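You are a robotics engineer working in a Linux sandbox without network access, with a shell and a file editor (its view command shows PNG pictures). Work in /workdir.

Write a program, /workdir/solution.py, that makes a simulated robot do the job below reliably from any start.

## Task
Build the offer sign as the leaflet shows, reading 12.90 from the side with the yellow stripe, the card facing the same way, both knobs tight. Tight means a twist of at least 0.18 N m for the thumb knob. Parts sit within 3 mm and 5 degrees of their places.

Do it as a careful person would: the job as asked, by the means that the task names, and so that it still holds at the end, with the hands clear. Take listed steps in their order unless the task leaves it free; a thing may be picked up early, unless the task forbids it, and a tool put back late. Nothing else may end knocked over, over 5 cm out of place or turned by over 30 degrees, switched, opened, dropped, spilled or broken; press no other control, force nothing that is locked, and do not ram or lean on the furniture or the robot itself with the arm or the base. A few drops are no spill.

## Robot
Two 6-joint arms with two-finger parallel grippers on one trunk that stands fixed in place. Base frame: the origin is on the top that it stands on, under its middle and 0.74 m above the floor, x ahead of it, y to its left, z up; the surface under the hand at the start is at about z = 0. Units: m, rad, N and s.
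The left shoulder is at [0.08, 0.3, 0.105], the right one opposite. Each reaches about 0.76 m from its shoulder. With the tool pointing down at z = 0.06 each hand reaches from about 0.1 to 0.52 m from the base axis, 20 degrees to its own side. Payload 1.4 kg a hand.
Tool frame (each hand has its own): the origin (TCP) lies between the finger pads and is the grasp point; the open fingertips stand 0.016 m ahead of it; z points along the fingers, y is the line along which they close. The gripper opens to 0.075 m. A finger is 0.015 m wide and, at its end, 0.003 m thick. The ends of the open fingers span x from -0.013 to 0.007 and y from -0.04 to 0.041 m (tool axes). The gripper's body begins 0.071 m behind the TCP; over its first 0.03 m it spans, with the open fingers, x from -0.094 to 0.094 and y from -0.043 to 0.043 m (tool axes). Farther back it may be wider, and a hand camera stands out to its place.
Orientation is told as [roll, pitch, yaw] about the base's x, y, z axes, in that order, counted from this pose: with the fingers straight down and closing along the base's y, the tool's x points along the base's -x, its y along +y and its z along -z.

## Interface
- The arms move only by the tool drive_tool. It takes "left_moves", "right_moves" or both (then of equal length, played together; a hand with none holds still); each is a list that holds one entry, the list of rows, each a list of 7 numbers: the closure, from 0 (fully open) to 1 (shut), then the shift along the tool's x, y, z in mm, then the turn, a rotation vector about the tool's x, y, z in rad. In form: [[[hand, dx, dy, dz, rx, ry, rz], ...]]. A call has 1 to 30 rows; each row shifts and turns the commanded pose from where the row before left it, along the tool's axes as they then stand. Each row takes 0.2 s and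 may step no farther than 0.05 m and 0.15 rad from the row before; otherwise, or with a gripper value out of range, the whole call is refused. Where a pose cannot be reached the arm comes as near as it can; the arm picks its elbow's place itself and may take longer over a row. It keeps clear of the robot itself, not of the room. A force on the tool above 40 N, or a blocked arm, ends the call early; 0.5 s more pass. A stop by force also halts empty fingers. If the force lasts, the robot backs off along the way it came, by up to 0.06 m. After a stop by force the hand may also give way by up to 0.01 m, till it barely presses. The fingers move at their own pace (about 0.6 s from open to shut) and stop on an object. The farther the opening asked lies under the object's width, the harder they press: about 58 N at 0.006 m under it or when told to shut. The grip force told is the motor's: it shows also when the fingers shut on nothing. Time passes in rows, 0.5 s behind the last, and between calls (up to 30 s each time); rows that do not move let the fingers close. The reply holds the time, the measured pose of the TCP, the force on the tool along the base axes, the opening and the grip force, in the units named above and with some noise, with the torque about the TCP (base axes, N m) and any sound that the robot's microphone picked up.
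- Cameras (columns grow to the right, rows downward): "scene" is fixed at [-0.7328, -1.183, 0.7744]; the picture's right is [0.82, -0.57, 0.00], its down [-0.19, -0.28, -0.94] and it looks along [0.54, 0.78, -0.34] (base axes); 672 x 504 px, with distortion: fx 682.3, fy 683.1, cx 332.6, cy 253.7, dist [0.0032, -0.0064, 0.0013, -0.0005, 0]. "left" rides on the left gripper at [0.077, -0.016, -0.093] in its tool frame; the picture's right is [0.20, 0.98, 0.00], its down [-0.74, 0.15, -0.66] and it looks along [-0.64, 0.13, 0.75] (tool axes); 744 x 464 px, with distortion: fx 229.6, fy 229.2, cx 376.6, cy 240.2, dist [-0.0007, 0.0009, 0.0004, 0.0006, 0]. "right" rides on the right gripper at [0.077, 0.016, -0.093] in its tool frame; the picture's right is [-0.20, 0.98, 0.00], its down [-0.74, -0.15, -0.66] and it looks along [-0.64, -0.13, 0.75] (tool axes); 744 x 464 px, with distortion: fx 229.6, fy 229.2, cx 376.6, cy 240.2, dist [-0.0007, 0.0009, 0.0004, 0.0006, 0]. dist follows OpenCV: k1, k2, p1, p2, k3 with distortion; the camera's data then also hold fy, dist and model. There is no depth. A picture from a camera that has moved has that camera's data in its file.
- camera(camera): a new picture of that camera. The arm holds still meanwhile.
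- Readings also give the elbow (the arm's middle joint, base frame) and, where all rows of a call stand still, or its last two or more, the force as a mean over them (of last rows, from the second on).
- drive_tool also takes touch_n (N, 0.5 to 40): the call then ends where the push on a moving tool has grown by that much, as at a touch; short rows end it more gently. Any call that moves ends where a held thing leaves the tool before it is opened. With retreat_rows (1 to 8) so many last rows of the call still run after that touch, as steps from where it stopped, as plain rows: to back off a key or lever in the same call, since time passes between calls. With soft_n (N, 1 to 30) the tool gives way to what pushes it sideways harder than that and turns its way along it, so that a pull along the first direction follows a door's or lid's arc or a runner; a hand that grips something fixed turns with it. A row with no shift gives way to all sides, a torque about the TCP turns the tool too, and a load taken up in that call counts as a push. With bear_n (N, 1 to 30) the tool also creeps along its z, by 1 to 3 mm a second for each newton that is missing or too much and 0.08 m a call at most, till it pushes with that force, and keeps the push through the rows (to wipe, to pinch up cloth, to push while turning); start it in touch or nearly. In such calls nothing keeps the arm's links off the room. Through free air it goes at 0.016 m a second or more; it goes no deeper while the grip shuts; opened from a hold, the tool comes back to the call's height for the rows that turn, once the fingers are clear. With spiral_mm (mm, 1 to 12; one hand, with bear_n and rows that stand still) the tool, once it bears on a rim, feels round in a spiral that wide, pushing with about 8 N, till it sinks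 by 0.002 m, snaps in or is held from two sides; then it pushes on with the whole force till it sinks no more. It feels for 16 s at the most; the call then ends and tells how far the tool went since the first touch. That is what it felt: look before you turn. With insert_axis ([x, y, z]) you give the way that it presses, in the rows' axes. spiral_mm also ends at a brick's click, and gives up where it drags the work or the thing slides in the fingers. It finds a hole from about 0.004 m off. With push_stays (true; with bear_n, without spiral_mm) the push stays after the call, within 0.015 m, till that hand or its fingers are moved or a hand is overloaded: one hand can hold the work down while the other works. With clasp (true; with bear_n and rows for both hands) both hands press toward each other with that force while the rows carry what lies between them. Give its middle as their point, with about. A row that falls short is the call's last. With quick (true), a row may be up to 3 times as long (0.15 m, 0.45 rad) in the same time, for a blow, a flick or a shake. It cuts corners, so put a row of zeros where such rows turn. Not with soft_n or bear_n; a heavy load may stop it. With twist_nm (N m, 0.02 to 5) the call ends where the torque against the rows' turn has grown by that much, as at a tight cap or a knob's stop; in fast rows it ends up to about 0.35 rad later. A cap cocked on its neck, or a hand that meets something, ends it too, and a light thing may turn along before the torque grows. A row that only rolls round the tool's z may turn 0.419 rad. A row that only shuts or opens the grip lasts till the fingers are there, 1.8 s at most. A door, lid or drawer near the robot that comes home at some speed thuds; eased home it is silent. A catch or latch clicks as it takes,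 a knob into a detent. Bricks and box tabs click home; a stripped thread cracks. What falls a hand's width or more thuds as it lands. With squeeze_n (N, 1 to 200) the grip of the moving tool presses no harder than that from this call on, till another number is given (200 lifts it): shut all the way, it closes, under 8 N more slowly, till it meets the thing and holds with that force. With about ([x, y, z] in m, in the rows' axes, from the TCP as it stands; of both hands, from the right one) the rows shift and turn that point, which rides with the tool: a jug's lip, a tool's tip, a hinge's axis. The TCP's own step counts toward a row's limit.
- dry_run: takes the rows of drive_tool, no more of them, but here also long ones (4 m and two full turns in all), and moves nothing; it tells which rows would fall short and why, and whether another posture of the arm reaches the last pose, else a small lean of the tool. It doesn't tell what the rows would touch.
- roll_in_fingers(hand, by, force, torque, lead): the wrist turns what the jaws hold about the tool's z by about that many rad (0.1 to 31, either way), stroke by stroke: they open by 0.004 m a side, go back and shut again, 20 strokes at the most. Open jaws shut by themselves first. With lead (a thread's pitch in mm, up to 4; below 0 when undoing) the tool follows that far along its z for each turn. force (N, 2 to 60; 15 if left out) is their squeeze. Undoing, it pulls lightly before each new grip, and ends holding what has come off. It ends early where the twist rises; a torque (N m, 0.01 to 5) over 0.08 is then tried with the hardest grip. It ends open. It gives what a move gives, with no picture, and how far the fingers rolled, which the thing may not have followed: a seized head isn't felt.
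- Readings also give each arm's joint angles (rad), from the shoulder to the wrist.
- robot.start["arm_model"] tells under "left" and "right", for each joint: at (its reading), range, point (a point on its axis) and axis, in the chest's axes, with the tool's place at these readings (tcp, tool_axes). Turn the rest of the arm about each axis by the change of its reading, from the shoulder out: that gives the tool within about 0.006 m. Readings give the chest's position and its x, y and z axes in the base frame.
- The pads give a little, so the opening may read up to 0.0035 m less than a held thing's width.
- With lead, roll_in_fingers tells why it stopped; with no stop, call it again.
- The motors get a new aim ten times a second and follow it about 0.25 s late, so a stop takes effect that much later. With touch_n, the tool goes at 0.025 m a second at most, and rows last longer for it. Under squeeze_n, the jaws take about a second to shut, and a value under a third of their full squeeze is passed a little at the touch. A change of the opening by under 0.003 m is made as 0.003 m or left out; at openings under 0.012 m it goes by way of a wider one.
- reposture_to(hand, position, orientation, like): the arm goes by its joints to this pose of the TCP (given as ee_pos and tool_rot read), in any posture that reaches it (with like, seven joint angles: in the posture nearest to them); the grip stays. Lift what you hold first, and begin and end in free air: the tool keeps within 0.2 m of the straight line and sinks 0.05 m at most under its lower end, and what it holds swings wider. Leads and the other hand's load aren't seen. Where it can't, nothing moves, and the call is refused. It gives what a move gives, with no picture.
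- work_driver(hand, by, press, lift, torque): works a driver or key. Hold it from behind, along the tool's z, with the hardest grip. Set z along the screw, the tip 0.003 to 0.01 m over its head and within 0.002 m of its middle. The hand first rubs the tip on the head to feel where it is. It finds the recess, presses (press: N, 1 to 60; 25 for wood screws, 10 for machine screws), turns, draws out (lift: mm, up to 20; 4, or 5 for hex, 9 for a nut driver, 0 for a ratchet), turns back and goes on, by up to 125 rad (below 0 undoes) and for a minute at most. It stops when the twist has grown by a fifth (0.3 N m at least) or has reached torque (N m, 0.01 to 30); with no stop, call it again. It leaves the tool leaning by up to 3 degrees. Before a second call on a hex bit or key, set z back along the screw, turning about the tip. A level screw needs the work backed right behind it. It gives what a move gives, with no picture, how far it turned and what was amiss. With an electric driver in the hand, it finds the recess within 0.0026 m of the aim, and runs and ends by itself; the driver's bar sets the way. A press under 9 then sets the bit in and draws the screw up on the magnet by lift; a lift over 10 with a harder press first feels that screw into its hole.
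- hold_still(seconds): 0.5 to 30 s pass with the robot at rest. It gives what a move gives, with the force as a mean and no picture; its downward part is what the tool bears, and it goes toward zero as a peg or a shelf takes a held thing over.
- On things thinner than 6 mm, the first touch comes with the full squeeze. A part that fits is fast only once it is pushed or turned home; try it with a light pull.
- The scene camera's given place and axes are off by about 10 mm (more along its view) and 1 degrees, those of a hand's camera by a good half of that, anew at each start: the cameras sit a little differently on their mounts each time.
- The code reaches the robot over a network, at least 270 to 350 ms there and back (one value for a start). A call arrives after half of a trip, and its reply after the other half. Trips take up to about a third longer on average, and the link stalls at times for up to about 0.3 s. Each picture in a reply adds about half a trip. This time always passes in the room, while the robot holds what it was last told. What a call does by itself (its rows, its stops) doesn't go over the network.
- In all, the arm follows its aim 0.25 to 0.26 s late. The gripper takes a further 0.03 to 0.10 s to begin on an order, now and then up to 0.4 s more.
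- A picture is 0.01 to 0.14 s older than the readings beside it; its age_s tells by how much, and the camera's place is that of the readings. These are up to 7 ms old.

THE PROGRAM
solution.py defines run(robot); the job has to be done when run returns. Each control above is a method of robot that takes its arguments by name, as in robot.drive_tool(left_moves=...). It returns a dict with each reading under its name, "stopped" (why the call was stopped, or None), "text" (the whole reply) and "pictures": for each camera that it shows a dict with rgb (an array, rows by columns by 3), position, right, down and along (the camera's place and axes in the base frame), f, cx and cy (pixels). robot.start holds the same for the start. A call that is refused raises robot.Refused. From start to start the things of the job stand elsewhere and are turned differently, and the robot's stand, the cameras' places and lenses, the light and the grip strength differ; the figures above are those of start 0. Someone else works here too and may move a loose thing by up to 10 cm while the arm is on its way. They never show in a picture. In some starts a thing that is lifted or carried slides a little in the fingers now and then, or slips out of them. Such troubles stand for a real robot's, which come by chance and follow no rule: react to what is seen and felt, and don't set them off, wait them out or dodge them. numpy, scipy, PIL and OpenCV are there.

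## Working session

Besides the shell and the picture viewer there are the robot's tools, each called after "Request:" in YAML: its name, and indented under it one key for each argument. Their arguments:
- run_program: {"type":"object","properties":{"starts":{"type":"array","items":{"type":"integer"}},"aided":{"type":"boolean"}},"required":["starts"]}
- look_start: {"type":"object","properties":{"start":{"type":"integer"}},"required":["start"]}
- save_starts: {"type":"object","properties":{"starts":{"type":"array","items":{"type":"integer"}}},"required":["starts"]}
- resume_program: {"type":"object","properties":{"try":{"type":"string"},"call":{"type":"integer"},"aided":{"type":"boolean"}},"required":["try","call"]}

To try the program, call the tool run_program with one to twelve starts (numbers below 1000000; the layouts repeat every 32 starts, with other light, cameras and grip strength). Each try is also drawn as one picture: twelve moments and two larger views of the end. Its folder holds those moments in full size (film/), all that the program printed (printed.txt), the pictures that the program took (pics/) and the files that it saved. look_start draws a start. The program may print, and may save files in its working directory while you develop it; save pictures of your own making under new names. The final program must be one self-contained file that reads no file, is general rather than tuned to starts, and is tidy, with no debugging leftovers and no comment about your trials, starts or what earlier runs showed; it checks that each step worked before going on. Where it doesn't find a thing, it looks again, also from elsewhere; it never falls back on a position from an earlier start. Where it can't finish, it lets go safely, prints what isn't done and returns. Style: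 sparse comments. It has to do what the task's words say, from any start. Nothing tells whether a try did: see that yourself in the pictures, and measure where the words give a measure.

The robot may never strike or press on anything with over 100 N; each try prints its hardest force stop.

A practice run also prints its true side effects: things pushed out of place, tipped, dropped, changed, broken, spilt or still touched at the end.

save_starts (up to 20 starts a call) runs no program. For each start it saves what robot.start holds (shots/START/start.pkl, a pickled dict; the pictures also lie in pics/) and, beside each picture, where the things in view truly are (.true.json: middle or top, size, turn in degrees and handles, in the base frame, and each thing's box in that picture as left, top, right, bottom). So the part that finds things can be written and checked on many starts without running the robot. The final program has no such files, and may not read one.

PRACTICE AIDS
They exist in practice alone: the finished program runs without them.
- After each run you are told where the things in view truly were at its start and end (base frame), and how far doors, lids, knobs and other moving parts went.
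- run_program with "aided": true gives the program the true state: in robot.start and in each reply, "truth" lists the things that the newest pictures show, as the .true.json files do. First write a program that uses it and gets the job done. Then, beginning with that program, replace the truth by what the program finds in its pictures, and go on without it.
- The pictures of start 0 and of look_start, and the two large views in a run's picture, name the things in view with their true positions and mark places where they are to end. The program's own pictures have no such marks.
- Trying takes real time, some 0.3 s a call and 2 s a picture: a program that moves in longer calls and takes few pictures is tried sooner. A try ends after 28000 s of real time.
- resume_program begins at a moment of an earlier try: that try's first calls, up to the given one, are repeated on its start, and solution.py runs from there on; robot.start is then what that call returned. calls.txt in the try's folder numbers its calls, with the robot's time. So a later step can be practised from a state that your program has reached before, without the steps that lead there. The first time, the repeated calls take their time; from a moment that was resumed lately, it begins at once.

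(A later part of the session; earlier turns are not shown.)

```bash
cd /workdir/dev && cat > y5.py <<'E'
from fall import *
def at_rest(shape, T):
    rests = shape.resting((rests_of(shape)[:, None] @ HALF_TURNS).reshape(-1,3,3))
    if shape is KNOB: T=T@frame(R=rot(2,np.arctan2(-T[2,0],T[2,1])))
    rest = rests[(rests[:, 2, :3] @ T[2, :3]).argmax()]
    flat=frame(pos(T)*[1,1,0], rot(2, yaw_of(axes(T) @ axes(rest).T))) @ rest
    return flat if norm(apply(flat,shape.rim)-apply(T,shape.rim)).max()<.005 else T
def evidence(j,thing,T,pics,spread):
    j.put(thing,T,spread);out=[]
    for p in pics:
        count=len(Outline(p,thing.shape,T,j.boxes([thing])).points);s=j.track(p,thing,need=np.inf)
        if s is not None: out.append((count,s))
    thing.T=None;c,s=np.array(out+[(1e-3,.5)]).T
    return '%.0f/%.2f'%((c*(s-.5)).sum(),(c*s).sum()/c.sum())
if __name__=='__main__':
  for n in sys.argv[1:]:
    j=case(n);T,x=target(j);t=j.focus;B=t.T;t.T=None
    if B is not None and norm(pos(B)-pos(T))>.01: T=B
    pics=j.nearest_views(T,j.pictures,5);tr=traces_of(j,pics)
    H=rummage(j,t.shape,tr,pos(T),.06)[0][1] if B is None else B
    print(n,t.name,'t%d'%x['tilt'],end=' ')
    for s,H in turn(j,t.shape,H,tr)[:5]:
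        F=at_rest(t.shape,H)
        print('| %.2f t%.0f%s%s'%(s,np.degrees(np.arccos(np.clip(F[2,2],-1,1))),'' if B is None else '%+.0f'%(H[:3,2]@B[:3,2]),'' if F is H else 'R'),evidence(j,t,F,pics,np.array([1,1,1,15,15,15])*1e-3),end=' ')
    print(flush=True)
E
bash par.sh y5.py 1/486 2/248 3/171 8/189 13/407 14/476 10/344 12/483 13/254 16/268 17/407 15/283 1/175 5/384 16/500 14/289 12/350 10/319 2/193 17/165 16/375 5/527 15/246 16/233 10/227 | sort -k2
```

```text
12/350 card rail t85 | 0.76 t85 180/0.75 | 0.75 t94 148/0.70 | 0.48 t175 -38/0.45 | 0.42 t12 -42/0.45 | -0.00 t86 -236/0.16 
10/319 card rail t90 | 0.60 t90R 116/0.71 | 0.58 t90R 86/0.66 | 0.52 t170 -76/0.39 | 0.45 t9 -25/0.46 | -0.00 t91 -218/0.05 
14/289 card rail t90 | 0.66 t90+1R 59/0.68 | 0.65 t90-1R 29/0.59 | 0.50 t67+1 2/0.50 | 0.46 t180+0R -62/0.37 | 0.00 t90-0 -119/0.20 
2/193 card rail t90 | 0.76 t90R 130/0.71 | 0.76 t90R 143/0.73 | 0.56 t168 -11/0.48 | 0.44 t0R -30/0.46 | 0.00 t89 -192/0.20 
10/344 knob t0 | 0.37 t0+1R 36/0.76 | 0.36 t174-1R -8/0.47 | 0.35 t43+1R 8/0.55 | 0.34 t178-1R -23/0.41 | 0.32 t137-1R -16/0.43 
12/483 knob t0 | 0.48 t0+1R 46/0.82 | 0.48 t0+1R 40/0.78 | 0.48 t0+1R 36/0.76 | 0.45 t173-1R -12/0.45 | 0.42 t137-1R -13/0.45 
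1/486 knob t180 | 0.44 t180-1R 34/0.62 | 0.44 t180-1R 38/0.64 | 0.41 t12+1R 10/0.56 | 0.41 t13+1R 12/0.58 | 0.33 t137-1R -16/0.45 
8/189 knob t180 | 0.50 t180-1R 26/0.60 | 0.49 t180-1R 32/0.62 | 0.48 t180-1R 25/0.59 | 0.48 t180-1R 19/0.57 | 0.41 t12+1R 9/0.55 
2/248 knob t180 | 0.50 t180-1R 54/0.70 | 0.49 t180-1R 52/0.69 | 0.47 t180-1R 52/0.69 | 0.46 t180-1R 52/0.69 | 0.42 t9+1R 17/0.61 
14/476 knob t180 | 0.67 t180-1R 40/0.70 | 0.66 t180-1R 46/0.73 | 0.59 t11+1R 40/0.76 | 0.59 t10+1R 31/0.71 | 0.53 t77+0R 11/0.57 
13/407 knob t22 | 0.56 t180-1R 56/0.71 | 0.55 t180-1R 57/0.72 | 0.53 t180-1R 54/0.71 | 0.49 t0+1R 18/0.60 | 0.49 t15+1R 28/0.66 
3/171 knob t4 | 0.54 t180+1R 34/0.76 | 0.52 t180+1R 30/0.72 | 0.47 t9-1R 8/0.57 | 0.46 t8-1R 11/0.59 | 0.46 t162+1R 17/0.61 
17/407 knob t72 | 0.30 t79R 42/0.73 | 0.28 t79R 42/0.73 | 0.23 t138R 4/0.52 | 0.22 t101R -7/0.46 | 0.20 t161R -7/0.48 
13/254 knob t90 | 0.33 t90+1R 30/0.80 | 0.31 t19-0R 14/0.66 | 0.31 t28-0R 22/0.71 | 0.29 t90-1R 18/0.70 | 0.28 t70-0R 12/0.61 
16/268 knob t90 | 0.43 t90+1R 34/0.94 | 0.34 t137-1R -2/0.49 | 0.34 t7+0R 6/0.60 | 0.33 t137-1R -5/0.47 | 0.30 t153-0R -13/0.42 
16/233 post t109 | 0.42 t107 45/0.61 | 0.38 t75 1/0.50 | 0.17 t139 -92/0.21 | 0.13 t102 -42/0.35 | 0.10 t17 -64/0.20 
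15/246 post t92 | 0.42 t91 102/0.79 | 0.34 t92R 42/0.62 | 0.11 t178 -88/0.22 | -0.00 t97 -130/0.09 | 0.00 t1 -84/0.20 
10/227 post t97 | 0.44 t97 139/0.80 | 0.36 t88R -25/0.44 | 0.07 t8 -56/0.30 | -0.00 t70 -132/0.11 | -0.00 t170 -112/0.15 
17/165 tile rail t0 | 0.78 t0+1R 99/0.68 | 0.65 t180-1R 74/0.71 | 0.54 t52+1 -51/0.41 | 0.53 t90+0R -18/0.46 | 0.51 t86+0 -3/0.49 
16/375 tile rail t0 | 0.95 t0+1R 308/0.93 | 0.86 t0+1R 307/0.93 | 0.83 t0+1R 306/0.93 | 0.80 t180-1R 209/0.94 | 0.53 t90-0R 5/0.51 
1/175 tile rail t180 | 0.89 t0-1R 100/0.65 | 0.88 t180+1R 194/0.91 | 0.51 t106+0 9/0.52 | 0.51 t90+0R -35/0.42 | 0.51 t90+0R -37/0.42 
15/283 tile rail t90 | 0.63 t90+1R 158/0.78 | 0.60 t90-1R 152/0.86 | 0.45 t89-1 110/0.75 | 0.38 t27-0 -56/0.41 | 0.31 t166-0 -14/0.46 
5/527 tile rail t90 | 0.74 t88 171/0.83 | 0.73 t88 137/0.74 | 0.54 t88 129/0.73 | 0.41 t15 -18/0.47 | 0.35 t156 34/0.58 
16/500 top rail t29 | 0.39 t32 132/0.75 | 0.34 t149 -2/0.50 | 0.27 t13 -37/0.41 | 0.22 t134 -115/0.35 | 0.21 t120 -138/0.32 
5/384 top rail t90 | 0.56 t90+1R 72/0.81 | 0.55 t90-1R 46/0.63 | 0.43 t29-0 29/0.59 | 0.40 t153-0 10/0.53 | 0.35 t95+1 60/0.70 
```

```bash
cd /workdir && export OMP_NUM_THREADS=1 && python - <<'E'
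import sys;sys.path.insert(0,'tools')
from ed import *
rep('c_','rot(1, np.array([QUARTER + 0.03]))','rot(1, np.array([QUARTER]))')
rep('c_','''def open_fingers(side):''','''def nearest_rest(shape, T):
    """The pose flat on the table that is most like T."""
    if shape is KNOB:
        T = T @ frame(R=rot(2, np.arctan2(-T[2, 0], T[2, 1])))
    rests = shape.resting(np.vstack(rests_of(shape)[:, None] @ HALF_TURNS))
    rest = rests[(rests[:, 2, :3] @ T[2, :3]).argmax()]
    return frame(pos(T) * [1, 1, 0], rot(2, yaw_of(T @ inv(rest)))) @ rest


def open_fingers(side):''')
s=open('src/j1_survey.py').read();i=s.index('    def turn_over(self')
open('src/j1_survey.py','w').write(s[:i].rstrip('\n')+'\n')
rep('j1','''    def on_bench(self''','''    def best_view(self, points, merit, skip=()):
        """Take a picture of points with whichever camera can show them best. Gives its posture, None if neither can."""
        (q, worth), arm = max(((self.viewpoint(arm, points, merit, skip), arm) for arm in self.arms),
                              key=lambda option: option[0][1])
        if worth < 0.1:
            return None
        self.park(self.other(arm))
        if self.visit(arm, q):
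            self.take_in(self.snap(arm), skip=skip)
        return q

    def on_bench(self''')
sub('j2','        (q, worth), arm = max(','    def read_tiles','''        used.append(self.best_view(points + 0.003 * fronts, merit))
        return used[-1] is not None

''')
rep('k_','class Grasper(Reader):','class Grasper(Seeker):')
rep('m_','''and thing.T[2, 3] < 0.03
''','''and thing.T[2, 3] < LYING
''')
sub('r_','        if arm or was[2, 3] > 0.03:','        note("found"','''        if arm or was[2, 3] > LYING:
            self.tumbled.add(first)
        self.find_again(things, guesses)
        if first.T is not None and norm(pos(first.T) - pos(was)) < 0.006:
            self.trusted.add(first)
        for thing in self.loose_things():
            if thing in things and (thing in self.tumbled or thing.T[2, 2] < 0.9):
                self.tumbled.add(thing)
                self.examine(thing)
        self.unread.update(thing for thing in things if thing.name[-1] in PRICE)
''')
E
cat > src/j3_seek.py <<'E'
# ---------------------------------------------------------------- finding things again

LYING = 0.042
FALLEN = np.array([1, 1, 1, 15, 15, 15]) * 1e-3
CUBE_TURNS = np.reshape(sorted(Rotation.create_group("O").as_matrix(), key=lambda R: R[:, 2] @ [1, 2, 3]), (6, 4, 3, 3))


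class Traces:
    """How far each pixel of a picture is from an edge that no known thing explains, for each of eight slants."""

    def __init__(self, picture, view, known):
        self.picture, self.view = picture, view
        image = cv2.GaussianBlur(np.sqrt(picture.rgb.astype(np.float32) + 15), (0, 0), 0.8)
        dx, dy = (np.int16(20 * cv2.Sobel(image, -1, *order)) for order in ((1, 0), (0, 1)))
        edges = cv2.Canny(dx, dy, 25, 45, L2gradient=True) * view
        for thing in known:
            ends = apply(inv(picture.pose()) @ thing.pose(), thing.shape.edges[:, :6].reshape(-1, 2, 3))
            cv2.polylines(edges, picture.pixels(ends).round().astype(np.int32), False, 0, 3)
        slant = np.angle(((dx + 1j * dy) ** 2).sum(-1)) / 2 + QUARTER
        blanks = [(edges == 0) | (abs(wrap(slant - k * np.pi / 8, np.pi)) > 0.33) for k in range(8)]
        self.apart = np.float16([cv2.distanceTransform(np.uint8(blank), cv2.DIST_L2, 3).clip(0, 99) for blank in blanks])

    def match(self, shape, poses, slack):
        """For each pose: how well the shape's edges lie within slack of the picture's, and how much of it shows."""
        M = np.float32(inv(self.picture.pose()) @ poses)
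        middles, runs, *faces, outline_only = np.split(shape.dashes, [3, 6, 9, 12], 1)
        first, second = (pos(inv(M)) @ face.T - (middles * face).sum(1) for face in faces)
        seen, runs = apply(M, middles), runs @ axes(M).swapaxes(-1, -2)
        runs = runs[..., :2] - seen[..., :2] * runs[..., 2:] / seen[..., 2:]
        outer = norm(runs) * (first * second < 0)
        inner = norm(runs) * ramp(np.minimum(first, second) / norm(seen), 0.05, 0.3) * (1 - outline_only.T)
        slants = np.round(np.arctan2(runs[..., 1], runs[..., 0]) * 8 / np.pi).astype(int)
        x, y = np.moveaxis(np.clip(self.picture.pixels(seen) + 0.5, 0, self.picture.last).astype(int), -1, 0)
        width = 1 + slack * self.picture.focal[0] / np.maximum(seen[..., 2], 0.05)
        along, across = (1 / (1 + (self.apart[(slants + turn) % 8, y, x] / width) ** 2) for turn in (0, 4))
        found, shown = along - across / 2, (outer * self.view[y, x]).sum(1) + 1e-6
        fits = ((found * outer + 0.6 * (found - 0.25) * inner) * self.view[y, x]).sum(1) / shown
        if shape.colour != METAL:
            fits *= 0.3 + 0.7 * np.maximum(colour_match(self.picture, shape, poses, self.view)[0], 0)
        return fits, shown / (outer.sum(1) + 1e-4)


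def trace_score(shape, traces, slack, poses):
    fits, shown = np.moveaxis([each.match(shape, poses, slack) for each in traces], 1, 0)
    above_table = ramp(poses[:, 2, 3] - shape.resting(axes(poses))[:, 2, 3], -0.012, -0.001)
    return (fits * shown).sum(0) / (shown.sum(0) + 1) * above_table


class Seeker(Reader):
    """Looks for things that have been moved or dropped, and tells how they lie."""

    def traces(self):
        low = [thing for thing in self.known() if thing.pose()[2, 3] < 0.02]
        return {picture: Traces(picture, self.open_view(picture, low), low) for picture in self.pictures}

    def trace(self, shape, poses, traces):
        """The pose near the given ones, however tilted, that fits the traces best, and its score."""
        near = [traces[picture] for picture in self.nearest_views(poses[0], traces, 5)]
        shift, spin = np.maximum(shape.size / 12, 0.005), np.minimum(0.012 / norm(shape.size * (1 - np.eye(3))), 0.35)
        for slack, rounds in ((0.003, (1.2, 1, 0.6)), (0.0004, (0.6, 0.4, 0.25, 0.15, 0.1, 0.06))):
            step = block_diag(axes(poses[0]) * shift, axes(poses[0]) * spin)
            T, score = climb(partial(trace_score, shape, near, slack), poses, step, rounds, keep=6)
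            poses = T[None]
        return T, score

    def likeliest(self, thing, poses):
        """Of the poses, as they are or laid flat: the one whose edges show best, and the share of them that shows."""
        trials, boxes = [], self.boxes([thing])
        for T in poses:
            for pose, doubt in ((T, 0.05), (nearest_rest(thing.shape, T), 0)):
                self.put(thing, pose, FALLEN)
                counts, shares = np.array([(len(Outline(picture, thing.shape, pose, boxes).points) + 1e-6,
                                            self.track(picture, thing, need=np.inf) or 0.3)
                                           for picture in self.nearest_views(poses[0], self.pictures, 5)]).T
                trials.append((pose, np.average(shares, weights=counts) - doubt, counts.sum()))
        level = 0.72 * max(share for _, share, _ in trials)
        return max(trials, key=lambda trial: (trial[1] - level) * trial[2])[:2]

    def stance(self, thing, T, traces):
        return self.likeliest(thing, [T] + [self.trace(thing.shape, T @ frame(R=turns), traces)[0] for turns in CUBE_TURNS])

    def rummage(self, thing, centre, radius):
        """Look for a thing that may lie on others or lean on them."""
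        shape, traces, count, hits = thing.shape, self.traces(), int(150000 * radius), []
        spots = (centre + RNG.uniform(-radius, radius, (count, 3))) * [1, 1, 0] + RNG.choice([0, 0, 12, 24], (count, 1)) * MM * EZ
        tilts = exp_rot(RNG.normal(size=(count, 3)) * RNG.uniform(0, 0.3, (count, 1)))
        turns = tilts @ rot(2, RNG.uniform(0, 2 * np.pi, count)) @ RNG.choice(rests_of(shape), count)
        poses = shifted(shape.resting(turns), spots)
        scores = [trace_score(shape, traces.values(), 0.006, part) for part in np.array_split(poses, count // 1000)]
        poses = poses[np.argsort(-np.concatenate(scores))]
        for _ in range(10):
            close = norm(pos(poses) - pos(poses[0])) < 0.02 + shape.size.max() / 8
            hits.append(self.trace(shape, poses[close][:30], traces))
            poses = poses[~close]
        T, score = max(hits, key=lambda hit: hit[1] * self.support(thing, hit[0], self.pictures, FALLEN))
        T, share = self.stance(thing, T, traces)
        note("rummage %s" % np.round(pos(T), 3), [score, share], None)
        thing.T = None
        if score * share > 0.14:
            self.tumbled.add(thing)
            self.put(thing, T, FALLEN)

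    def examine(self, thing):
        """Look at a thing that has tumbled from above and from two sides, to tell which way up it lies."""
        points = apply(thing.T, grid([-0.5, 0, 0.5], [-0.5, 0.5], [-0.5, 0, 0.5]) * thing.shape.size)
        sideways = unit(np.cross(thing.T[:3, thing.shape.size.argmax()] + 0.01 * EX, EZ))

        def merit(way, shown, rays, q):
            ray = rays.mean(1)
            return 3 * shown.mean(1) * ramp(norm(ray), 0.7, 0.15) * ramp(unit(ray) @ unit(way), 0.3, 1)

        for way in (EZ, 0.7 * EZ + sideways, 0.7 * EZ - sideways):
            self.best_view(points, partial(merit, way), [thing])
        self.settle_on(thing, self.stance(thing, thing.T, self.traces_without(thing))[0], self.pictures, FALLEN)

    def find_again(self, things, guesses=()):
        """Look for things that are no longer where they were: at the poses guessed for the first, nearby, everywhere."""
        first, centre = things[0], pos(things[0].pose())
        stowed = self.stowed if first is self.holder else []
        for arm in sorted(self.arms, key=lambda arm: norm(pos(arm.tool()) - centre), reverse=True):
            self.park(arm)
        for thing in [*things, *stowed]:
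            thing.T = None
        heights = [0.05] + [pos(T)[2] + first.shape.size[2] / 2 for T in guesses] + [0.165] * len(stowed)
        self.unseen = self.unseen + [(inv(self.base.T) @ frame(centre * [1, 1, 0]), np.r_[0.2, 0.2, max(heights) - 0.01])]
        self.pictures = []
        try:
            for radius, times, least in ((0.17, 2.5, 0.52), (0.17, 5, 0.38), (0.35, 3, 0.38), (0.8, 3, 0.38)):
                self.cover(centre, radius, times, self.take_in)
                share, T = max(((self.support(first, T, self.pictures, STANDING), T) for T in guesses if first.T is None),
                               key=lambda hit: hit[0], default=(0, None))
                note("guess", share, None)
                for thing in things[int(share > 0.7):]:
                    turns = np.array([R for R in rests_of(thing.shape) if R[2, 2] > -0.5 or thing in self.tumbled])
                    self.assign([thing], [thing.shape], self.pictures, centre, radius, turns, least)
                if first.T is None and share > 0.55:
                    self.settle_on(first, T, self.pictures, STANDING)
                for thing in things:
                    if thing.T is None and least < 0.5 and radius < 0.5:
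                        self.rummage(thing, centre, radius)
                if all(thing.T is not None for thing in things):
                    break
            if stowed and first.T is not None:
                self.fill_holder(self.pictures)
        finally:
            self.unseen.pop()
E
python - <<'E'
import sys;sys.path.insert(0,'/workdir/tools')
from ed import *
sub('j3','    def traces(self):','    def trace(self','''    def traces(self, sought):
        low = [thing for thing in self.known() if thing.pose()[2, 3] < 0.02 and thing is not sought]
        return {picture: Traces(picture, self.open_view(picture, [sought, *low]), low) for picture in self.pictures}

''')
rep('j3','self.traces_without(thing)','self.traces(thing)');rep('j3','self.traces(),','self.traces(thing),')
E
cd dev; cat > y6.py <<'E'
from rel import *
for n in sys.argv[1:]:
    j=case(n);T,x=target(j);t=j.focus;B=t.T;t.T=None;j.pictures=j.pictures[:10]
    if B is not None and norm(pos(B)-pos(T))>.01: T=B
    out=[];sol.note=lambda a,b,c:out.append(np.round(b,2));t0=time.time()
    print(n,t.name,'t%d'%x['tilt'],end=' ');j.rummage(t,pos(T)+RNG.uniform(-.07,.07,3),.17);H=t.T
    print(out[-1],None if H is None else 'e%.0f t%.0f'%(norm(pos(H)-pos(T))*1000,np.degrees(np.arccos(np.clip(H[2,2],-1,1))))+('' if B is None else '%+.0f'%(H[:3,2]@B[:3,2])),'%.0fs'%(time.time()-t0),end=' ')
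    if H is not None:
        g=j.add(t.name,t.shape);j.rummage(g,pos(T),.17);print('ghost',out[-1],g.T is not None and round(norm(pos(g.T)-pos(T))*1000),end='')
    print(flush=True)
E
bash par.sh y6.py 5/351 10/227 12/246 13/359 14/438 15/246 16/233 17/299 2/193 5/527 10/319 12/350 16/500 13/234 15/431 17/407 1/486 14/476 13/254 16/268 12/416 15/283| sort -k2
```

```text
12/350 card rail t85 [0.75 0.7 ] e1 t85 23s ghost [0.19 0.43] False
10/319 card rail t90 [0.62 0.71] e1 t90 22s ghost [0.18 0.62] False
2/193 card rail t90 [0.74 0.74] e1 t90 20s ghost [0.21 0.36] False
1/486 knob t180 [0.45 0.64] e1 t180-1 18s ghost [0.12 0.48] False
14/476 knob t180 [0.52 0.73] e0 t180-1 11s ghost [0.13 0.44] False
17/407 knob t72 [0.26 0.5 ] None 22s 
13/254 knob t90 [0.27 0.81] e1 t90+1 9s ghost [0.18 0.54] False
16/268 knob t90 [0.29 0.89] e0 t90+1 12s ghost [0.15 0.51] False
16/233 post t109 [0.36 0.6 ] e3 t104 15s ghost [0.24 0.52] False
14/438 post t86 [0.47 0.67] e5 t90 15s ghost [0.3  0.44] False
12/246 post t90 [0.54 0.73] e2 t88 16s ghost [0.37 0.85] 81
5/351 post t90 [0.54 0.84] e3 t90 14s ghost [0.33 0.51] 78
15/246 post t92 [0.45 0.71] e3 t92 15s ghost [0.27 0.7 ] 152
17/299 post t92 [0.58 0.82] e2 t90 15s ghost [0.29 0.39] False
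13/359 post t94 [0.56 0.74] e4 t97 15s ghost [0.41 0.46] 21
10/227 post t97 [0.46 0.75] e2 t97 15s ghost [0.28 0.35] False
12/416 tile . t90 [0.38 0.58] e169 t60+1 11s ghost [0.38 0.65] 42
13/234 tile 0 t90 [0.5  0.95] e1 t90 13s ghost [0.12 0.6 ] False
15/431 tile 2 t30 [0.43 0.51] e5 t36 12s ghost [0.13 0.63] False
15/283 tile rail t90 [0.49 0.78] e3 t90+1 14s ghost [0.12 0.4 ] False
5/527 tile rail t90 [0.73 0.78] e2 t89 19s ghost [0.09 0.55] False
16/500 top rail t29 [0.38 0.72] e1 t30 23s ghost [0.25 0.57] 231
```

```bash
cd /workdir/dev; cat > y7.py <<'E'
from rel import *
ims=[]
for n in ['12/246','15/246','12/416','17/407','15/431']:
    j=case(n);T,x=target(j);t=j.focus;t.T=None;j.pictures=j.pictures[:10];sol.note=lambda a,b,c:print(n,a,np.round(b,2))
    j.rummage(t,pos(T),.17);g=t
    if t.shape is POST: g=j.add(t.name,t.shape);j.rummage(g,pos(T),.17)
    H=T if g.T is None else g.T
    print('pen',r1(np.sort(gaps_to_boxes(apply(H,g.shape.rim),0,j.boxes([g])))[:12]))
    for p in j.nearest_views(H,j.pictures,3)+j.nearest_views(T,j.pictures,1): ims.append(lines(p,[(g.shape,H)],3,pos(H if len(ims)%4<3 else T),130))
sheet(ims,4)
E
OMP_NUM_THREADS=1 python y7.py
```

```text
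12/246 rummage [ 0.351 -0.036  0.031] [0.54 0.76]
12/246 rummage [ 0.419 -0.054  0.01 ] [0.37 0.85]
pen [-7.4, -7.3, -7.1, -6.9, -6.7, -6.6, -6.4, -4.1, -4.1, -4.0, -4.0, -4.0]
15/246 rummage [ 0.483 -0.12   0.01 ] [0.33 0.61]
15/246 rummage [0.353 0.019 0.01 ] [0.44 0.7 ]
pen [-2.4, 4.0, 6.6, 7.5, 8.5, 8.8, 9.4, 10.3, 10.4, 11.9, 14.7, 14.7]
12/416 rummage [ 0.546 -0.201  0.043] [0.38 0.61]
pen [-12.5, -8.7, -6.1, -4.9, -2.3, -1.1, -0.5, -0.1, 1.9, 3.3, 4.5, 5.6]
17/407 rummage [0.248 0.029 0.026] [0.26 0.67]
pen [-1.5, -0.8, 1.6, 1.8, 2.4, 2.8, 4.2, 4.8, 4.9, 5.7, 5.8, 6.1]
15/431 rummage [0.48  0.015 0.027] [0.51 0.73]
pen [-0.5, -0.2, 0.1, 0.2, 0.5, 0.7, 0.8, 1.1, 1.5, 2.6, 3.4, 4.2]
```

View /workdir/view/a.png

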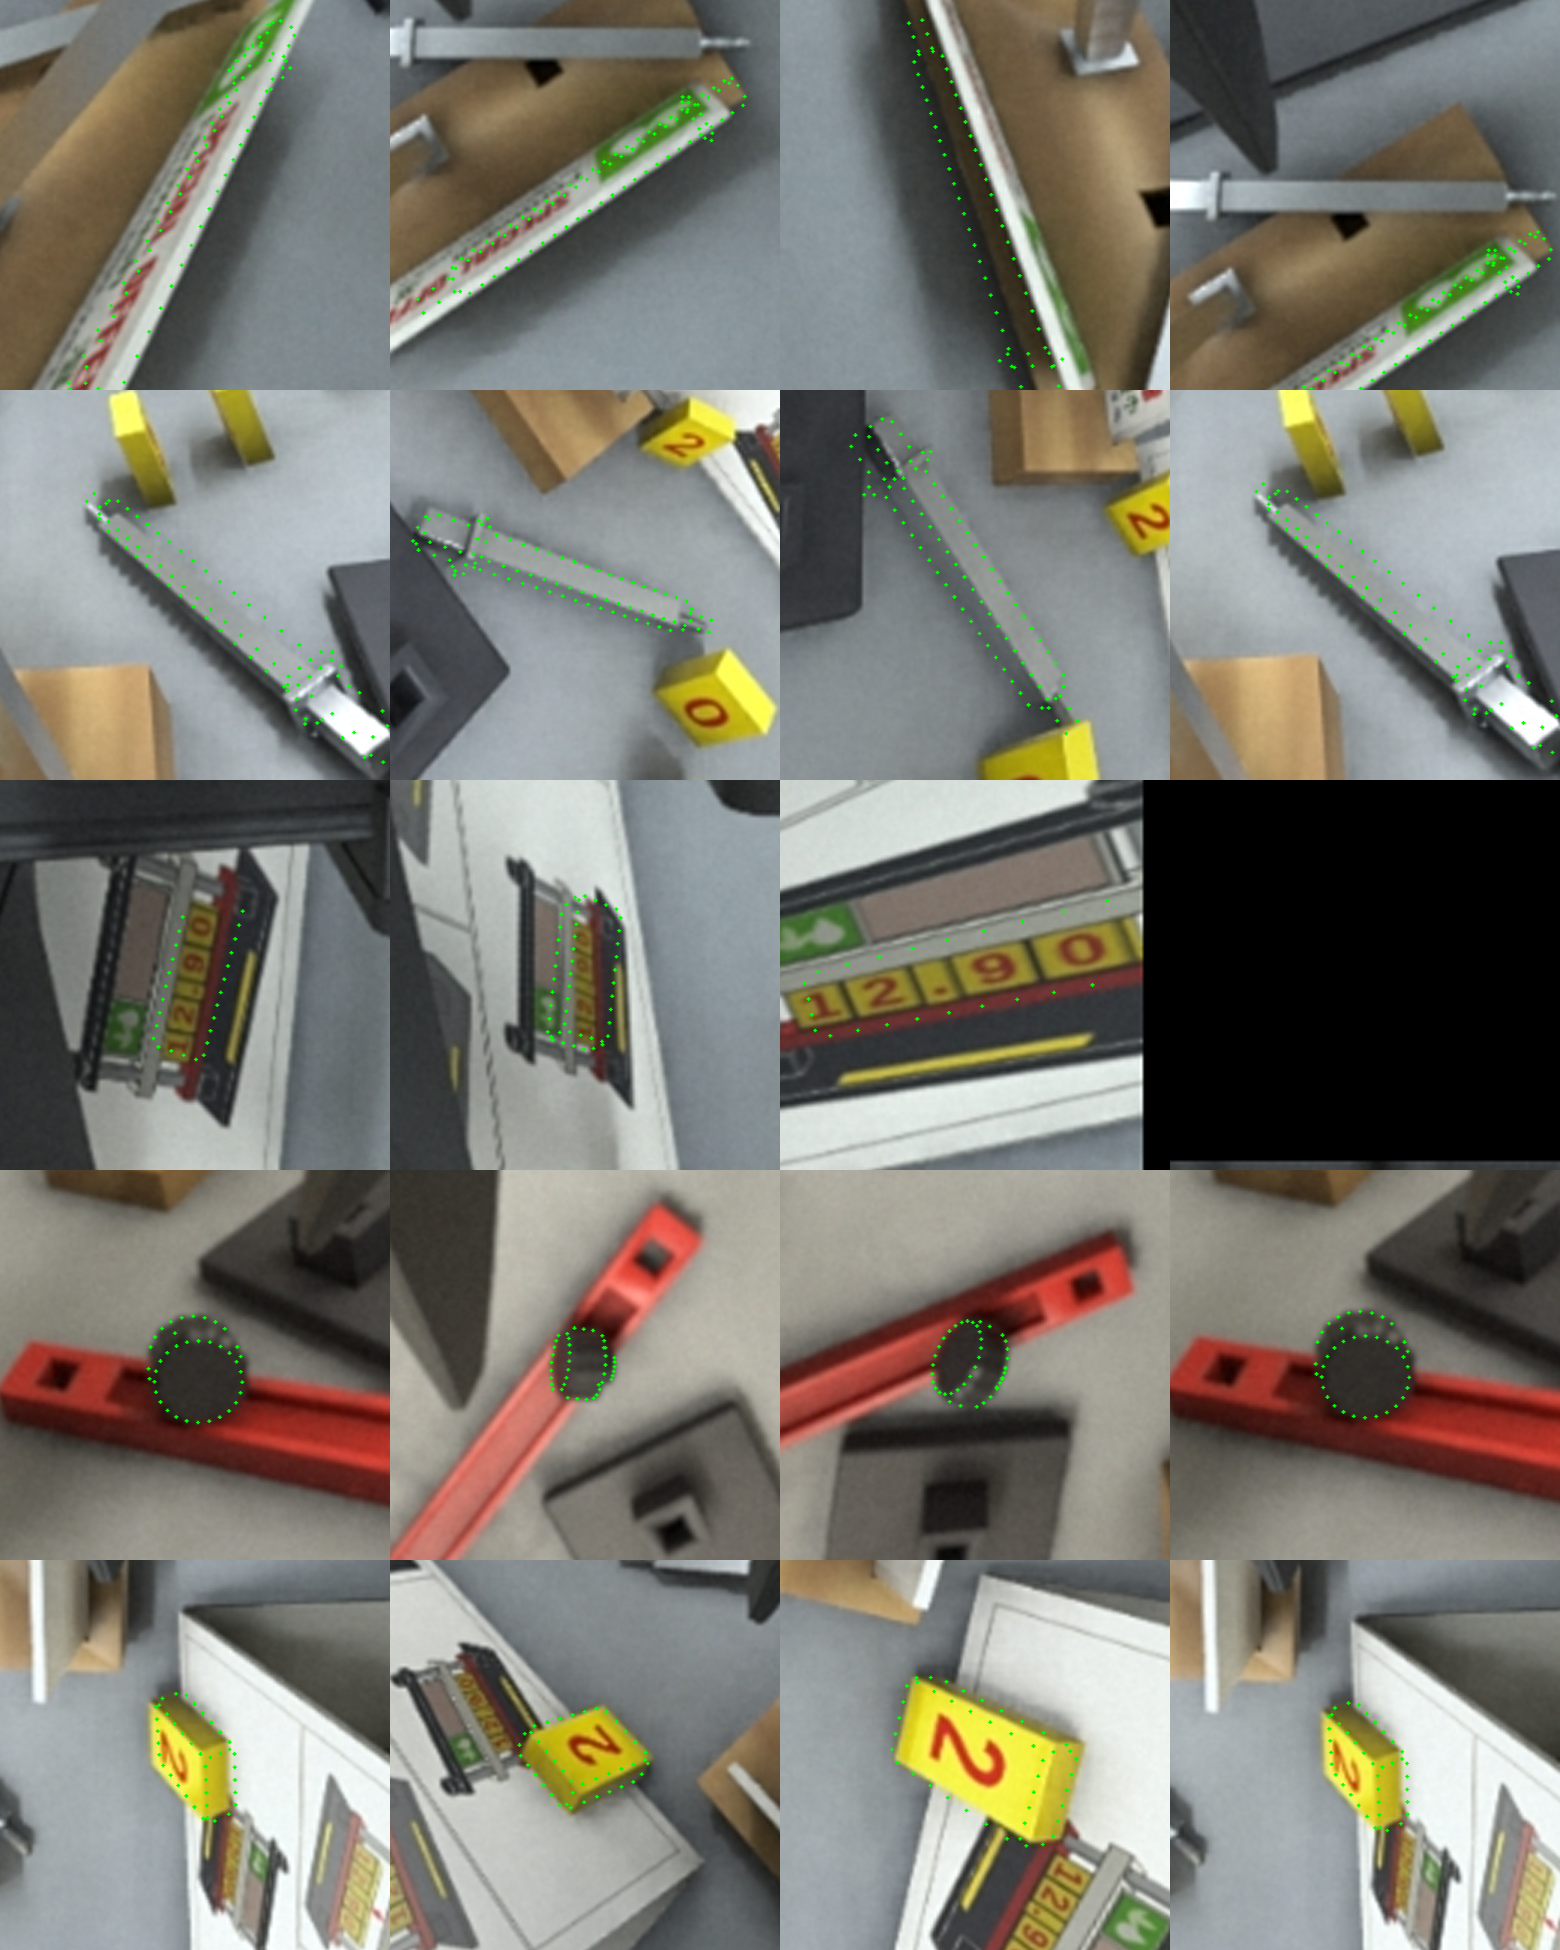

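```bash
cd /workdir; python - <<'E'
import sys;sys.path.insert(0,'/workdir/tools')
from ed import *
sub('g_','        view, cube = picture.free.copy()','        return view\n','''        view, cube = picture.free.copy(), grid(*3 * [np.linspace(-1, 1, 9)])
        bodies = [apply(T, cube * (half + 0.001)) for T, half in self.boxes(skip)]
        bodies += [ball[:3] + 1.1 * ball[3] * unit(cube[::7]) for ball in picture.balls]
        for points in map(partial(apply, inv(picture.pose())), bodies):
            points = points[points[:, 2] > 0.02 + abs(points[:, :2]).max(1) / 4]
            if len(points):
                cv2.fillConvexPoly(view, cv2.convexHull(picture.pixels(points).round().astype(np.int32)), 0)
''')
sub('j3','    def rummage(self','    def examine','''    def rummage(self, thing, centre, radius, least):
        """Look for a thing that may lie on others or lean on them."""
        shape, traces, hits = thing.shape, self.traces(thing), []

        def room(poses):
            return gaps_to_boxes(apply(poses, shape.rim), 0, self.boxes()).min(-1)

        poses = strewn(shape, centre, radius)
        scores = [trace_score(shape, traces.values(), 0.006, part) for part in np.array_split(poses, len(poses) // 1000)]
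        poses = poses[np.argsort(-np.concatenate(scores))[:3000]]
        poses = poses[room(poses) > -0.008]
        while len(poses) and len(hits) < 14:
            close = norm(pos(poses) - pos(poses[0])) < 0.02 + shape.size.max() / 8
            T, score = self.trace(shape, poses[close][:30], traces)
            hits.append((T, score * ramp(room(T), -0.009, -0.003)))
            poses = poses[~close]
        T, score = max(hits, key=lambda hit: hit[1] * self.support(thing, hit[0], self.pictures, FALLEN))
        T, share = self.stance(thing, T, traces)
        note("rummage %s" % np.round(pos(T), 3), [score, share], None)
        thing.T = None
        if 2 * score * share > least:
            self.tumbled.add(thing)
            self.put(thing, T, FALLEN)

''')
rep('j3','''class Seeker(Reader):''','''def strewn(shape, centre, radius):
    """Random poses about centre, a little tilted, on the table or as if on something."""
    count = int(150000 * radius)
    spots = np.c_[centre[:2] + RNG.uniform(-radius, radius, (count, 2)), RNG.choice([0, 0, 0.012, 0.024], count)]
    tilts = exp_rot(RNG.normal(size=(count, 3)) * RNG.uniform(0, 0.3, (count, 1)))
    turns = rot(2, RNG.uniform(0, 2 * np.pi, count)) @ RNG.choice(rests_of(shape), count)
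    return shifted(shape.resting(tilts @ turns), spots)


class Seeker(Reader):''')
sub('j3','                    if thing.T is None and least < 0.5','                if all(','''                    if thing.T is None and least < 0.5:
                        self.rummage(thing, centre, *((radius, least) if radius < 0.5 else (0.17, 0.25)))
''')
E
cd dev; sed -i 's/,\.17)/,.17,.38)/g' y6.py; bash par.sh y6.py 5/351 10/227 12/246 13/359 14/438 15/246 16/233 17/299 16/500 15/431 17/407 12/416 15/246 16/233| sort -k2
```

```text
17/407 knob t72 [0.21 0.69] None 19s 
16/233 post t109 [0.39 0.55] e4 t109 17s ghost [0.18 0.47] False
16/233 post t109 [0.39 0.66] e3 t109 16s ghost [0.17 0.46] False
14/438 post t86 [0.51 0.6 ] e2 t85 15s ghost [0.36 0.48] False
5/351 post t90 [0.43 0.85] e2 t90 13s ghost [0.43 0.6 ] 100
12/246 post t90 [0.52 0.78] e1 t90 15s ghost [0.27 0.79] 84
15/246 post t92 [0.3  0.77] e3 t90 16s ghost [0.24 0.41] False
15/246 post t92 [0.4 0.7] e3 t90 12s ghost [0.22 0.45] False
17/299 post t92 [0.6  0.82] e2 t90 16s ghost [0.19 0.78] False
13/359 post t94 [0.57 0.73] e3 t91 16s ghost [0.35 0.54] 14
10/227 post t97 [0.42 0.75] e3 t96 15s ghost [0.21 0.51] False
12/416 tile . t90 [0.3  0.57] None 12s 
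15/431 tile 2 t30 [0.48 0.79] e4 t28 10s ghost [0.13 0.63] False
16/500 top rail t29 [0.36 0.7 ] e1 t31 26s ghost [0.24 0.62] False
```

```bash
cd /workdir; ls runs | grep -E "^0(2[4-9]|30)" | sed 's/_start/ /' | awk '{printf "%s:%s(L%d) ", $1,$2,$2%32}'; echo; sed -i "s/if k==0: print('BAD'/if k==0 and robot.truth: print('BAD'/" dev/common.py; python tools/build.py && python -m pyflakes solution.py; python tools/build.py dev/common.py dev/r_all.py; cat dev/survey.py; df -h . | tail -1; du -sh runs
```

```text
024:1(L1) 024:12(L12) 025:1(L1) 025:10(L10) 025:14(L14) 025:15(L15) 025:17(L17) 025:4(L4) 025:6(L6) 025:7(L7) 026:0(L0) 027:21(L21) 027:22(L22) 027:23(L23) 027:24(L24) 027:25(L25) 027:26(L26) 028:27(L27) 028:28(L28) 028:29(L29) 028:31(L31) 028:36(L4) 028:38(L6) 028:54(L22) 028:55(L23) 029:31(L31) 030:32(L0) 030:39(L7) 030:59(L27) 030:63(L31) 030:68(L4) 030:70(L6) 
SURVEY = np.array([[1.47, 0.42, 0.85, 1.4, -0.94, 1.85], [1.32, -0.47, 1.63, 1.3, -0.59, 1.58],
                   [0.56, 0.18, 1.07, 1.4, -0.64, 1.84], [0.13, -0.15, 1.41, 1.43, -0.72, 1.57],
                   [-0.14, -0.18, 1.24, 1.3, -0.1, 1.82], [-0.58, -0.19, 1.19, 1.44, -0.12, 1.57],
                   [-0.3, -0.25, 1.3, 1.42, 0, 0], [0.03, -0.31, 1.57, 1.41, 0.66, -1.88],
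                   [0.31, -0.37, 1.4, 1.43, 0.15, -1.8], [1.2, -0.21, 1.3, 1.34, 0.16, -1.52]])
PARK=np.array([1.0,-0.45,1.4,1.3,0,0])
def run(robot):
    robot=Rec(robot);arms=[Arm('left',0),Arm('right',48)];d=Driver(robot,arms);pics=[]
    wall=None
    for t in robot.start['truth']:
        if t['name']=='sign base': wall=frame(t['centre'],rot(2,np.radians(t['yaw'])))
    for a in arms:
        d.rise(a);d.travel(a,[PARK*[a.side,1,1,1,a.side,a.side]])
    for a in arms:
        m=np.array([a.side,1,1,1,a.side,a.side])
        for q in SURVEY:
            if wall is not None:
                C,r=a.balls(q*m,.075)
                if (apply(inv(wall),C)[:,1]+r).max()>0.42: continue
            d.travel(a,[q*m]);e=(a.q-a.goal)*1000
            r=robot.camera(camera=a.name);pics.append((a.name,a.q.copy(),a.way.copy(),a.gap,r['pictures'][a.name],r.get('truth'),a.aim.copy(),a.lean.copy()))
        d.travel(a,[PARK*m])
    d.anchor(a,a.q);print((a.aim-a.q)*1000)
    pickle.dump(pics,open('survey.pkl','wb'))
/dev/vda        252G  8.3G   73G  11% /
6.4G	runs
python3.13: No module named pyflakes
```

```bash
cd /workdir/dev; cat > y8.py <<'E'
from rel import *
for n in sys.argv[1:]:
  if '/' in n:
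    s,c=n.split('/');j=restore(f'/workdir/runs/032_start{s}/rel{c}.pkl');T,x=target(j);t=j.focus;j.pictures=j.pictures[:8]
    if t.T is None: j.rummage(t,pos(T),.17,.3)
    def visit(arm,q):
        r=pos(arm.tool(q)@arm.lens())-pos(t.T);print(' view',arm.name,r1(r),round(norm(r),2));return False
    j.park=lambda a:None;j.visit=visit;j.examine(t);print(n,t.name,r1(pos(t.T)-pos(T)),np.degrees(np.arccos(t.T[2,2])).round(),x['tilt'])
    j.drive.allows=lambda *a:True;j.tried=[];t0=time.time()
    seats=post_seats(j.base,.1) if t.shape is POST else knob_seats(j.base,.1) if t.shape is KNOB else rail_seats(j.base,t.shape,[0,.02])
    p=j.plan(t,seats);print(' plan',p and (round(p.cost,2),p.arm.name,type(p.seat).__name__,p.seat.final),round(time.time()-t0))
  else:
    j=restore(latest(n,'s0.pkl'));sol.note=lambda *a:None;t0=time.time()
    for t in j.things:
        if t is not j.base: t.T=None
    for t in j.tiles: t.name='tile'
    j.park=lambda a:None;j.visit=lambda *a:False
    j.find_all(j.pictures);j.read_tiles();print(n,faults(j,j.truth),round(time.time()-t0))
E
bash par.sh y8.py 5/351 10/227 12/246 13/359 14/438 15/246 16/233 17/299 16/500 5/527 12/350 1/486 1 2 3 5
```

```text
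rummage [0.437 0.084 0.03 ] [np.float64(0.5578146094202104), np.float64(0.8682058047474585)]
 view left [19.6, 0.8, 258.8] 0.26
 view right [-95.1, -148.9, 100.0] 0.2
 view left [123.0, 174.7, 192.6] 0.29
5/351 post [1.5, -0.0, -0.6] 90.0 90
 plan None 1
rummage [ 0.35  -0.039  0.031] [np.float64(0.5479060772027486), np.float64(0.7165782493269639)]
 view right [-37.5, 2.1, 218.5] 0.22
 view right [55.1, -38.4, 145.0] 0.16
 view left [-139.5, 51.4, 102.9] 0.18
12/246 post [0.5, -0.7, 0.3] 90.0 90
 plan (np.float64(2.59), 'right', 'Seat', False) 6
rummage [ 0.317 -0.042  0.03 ] [np.float64(0.5288527364347679), np.float64(0.6304407714392214)]
 view left [28.3, -35.1, 163.3] 0.17
 view right [-102.0, -95.0, 96.3] 0.17
 view left [139.0, 171.7, 198.0] 0.3
14/438 post [-0.1, -0.9, 0.1] 86.0 86
 plan (np.float64(0.55), 'right', 'Seat', True) 2
rummage [ 0.306 -0.118  0.01 ] [np.float64(0.29358541829285034), np.float64(0.39747634077707517)]
Traceback (most recent call last):
  File "/workdir/dev/y8.py", line 8, in <module>
    j.park=lambda a:None;j.visit=visit;j.examine(t);print(n,t.name,r1(pos(t.T)-pos(T)),np.degrees(np.arccos(t.T[2,2])).round(),x['tilt'])
                                       ~~~~~~~~~^^^
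  File "/tmp/b/sol5530.py", line 1990, in examine
    points = apply(thing.T, grid([-0.5, 0, 0.5], [-0.5, 0.5], [-0.5, 0, 0.5]) * thing.shape.size)
  File "/tmp/b/sol5530.py", line 91, in apply
    return points @ axes(T).swapaxes(-1, -2) + pos(T)[..., None, :]
                    ~~~~^^^
  File "/tmp/b/sol5530.py", line 75, in axes
    return T[..., :3, :3]
           ~^^^^^^^^^^^^^
TypeError: 'NoneType' object is not subscriptable
rummage [ 0.342 -0.201  0.015] [np.float64(0.41092995605548677), np.float64(0.7250000000013349)]
 view right [-2.2, 38.7, 169.6] 0.17
 view right [-102.4, -62.4, 105.1] 0.16
 view right [90.6, 34.1, 167.2] 0.19
10/227 post [1.8, -0.9, -0.5] 97.0 97
 plan (np.float64(2.9), 'left', 'Seat', False) 5
rummage [ 0.293 -0.186  0.021] [np.float64(0.5668516886114106), np.float64(0.6755936675818967)]
 view right [-10.2, -42.6, 157.4] 0.16
 view right [-118.3, -24.5, 126.1] 0.17
 view left [177.0, 89.6, 207.0] 0.29
13/359 post [-0.3, -0.0, -0.1] 95.0 94
 plan (np.float64(0.34), 'right', 'Seat', True) 2
rummage [0.353 0.02  0.01 ] [np.float64(0.3539489521474295), np.float64(0.753280840025778)]
 view left [-0.9, 40.8, 195.1] 0.2
 view right [-66.4, -68.9, 183.5] 0.21
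 view left [100.7, 11.8, 171.6] 0.2
15/246 post [0.6, 0.9, 1.0] 92.0 92
 plan (np.float64(1.17), 'left', 'Seat', False) 5
rummage [ 0.325 -0.266  0.01 ] [np.float64(0.5035415188732038), np.float64(0.7913832200243294)]
 view right [25.0, 5.4, 221.8] 0.22
 view right [-126.1, -37.3, 102.1] 0.17
 view right [87.0, 31.4, 177.1] 0.2
17/299 post [0.4, -0.8, 0.6] 92.0 92
 plan (np.float64(0.87), 'right', 'Seat', True) 1
rummage [0.458 0.326 0.025] [np.float64(0.753816700221444), np.float64(0.7756704982864735)]
 view left [-6.8, -5.5, 201.1] 0.2
 view left [-52.4, -125.6, 72.7] 0.15
 view left [47.2, 119.3, 123.5] 0.18
5/527 tile rail [1.2, 0.8, -0.1] 89.0 90
 plan (np.float64(1.81), 'left', 'Meeting', False) 13
 view right [12.4, -13.7, 167.1] 0.17
 view right [71.4, -64.7, 75.0] 0.12
 view right [-85.5, 31.1, 166.7] 0.19
1/486 knob [-0.6, -0.6, 1.3] 179.0 180
 plan (np.float64(3.46), 'right', 'Meeting', False) 22
2 [] 43
5 [] 47
```

```bash
cd /workdir; sed -i 's/count = int(150000 \* radius)/count = int(250000 * radius)/' src/j3_seek.py; python tools/build.py dev/common.py dev/r_all.py; python -c "import solution"
```

```text
(no output)
```

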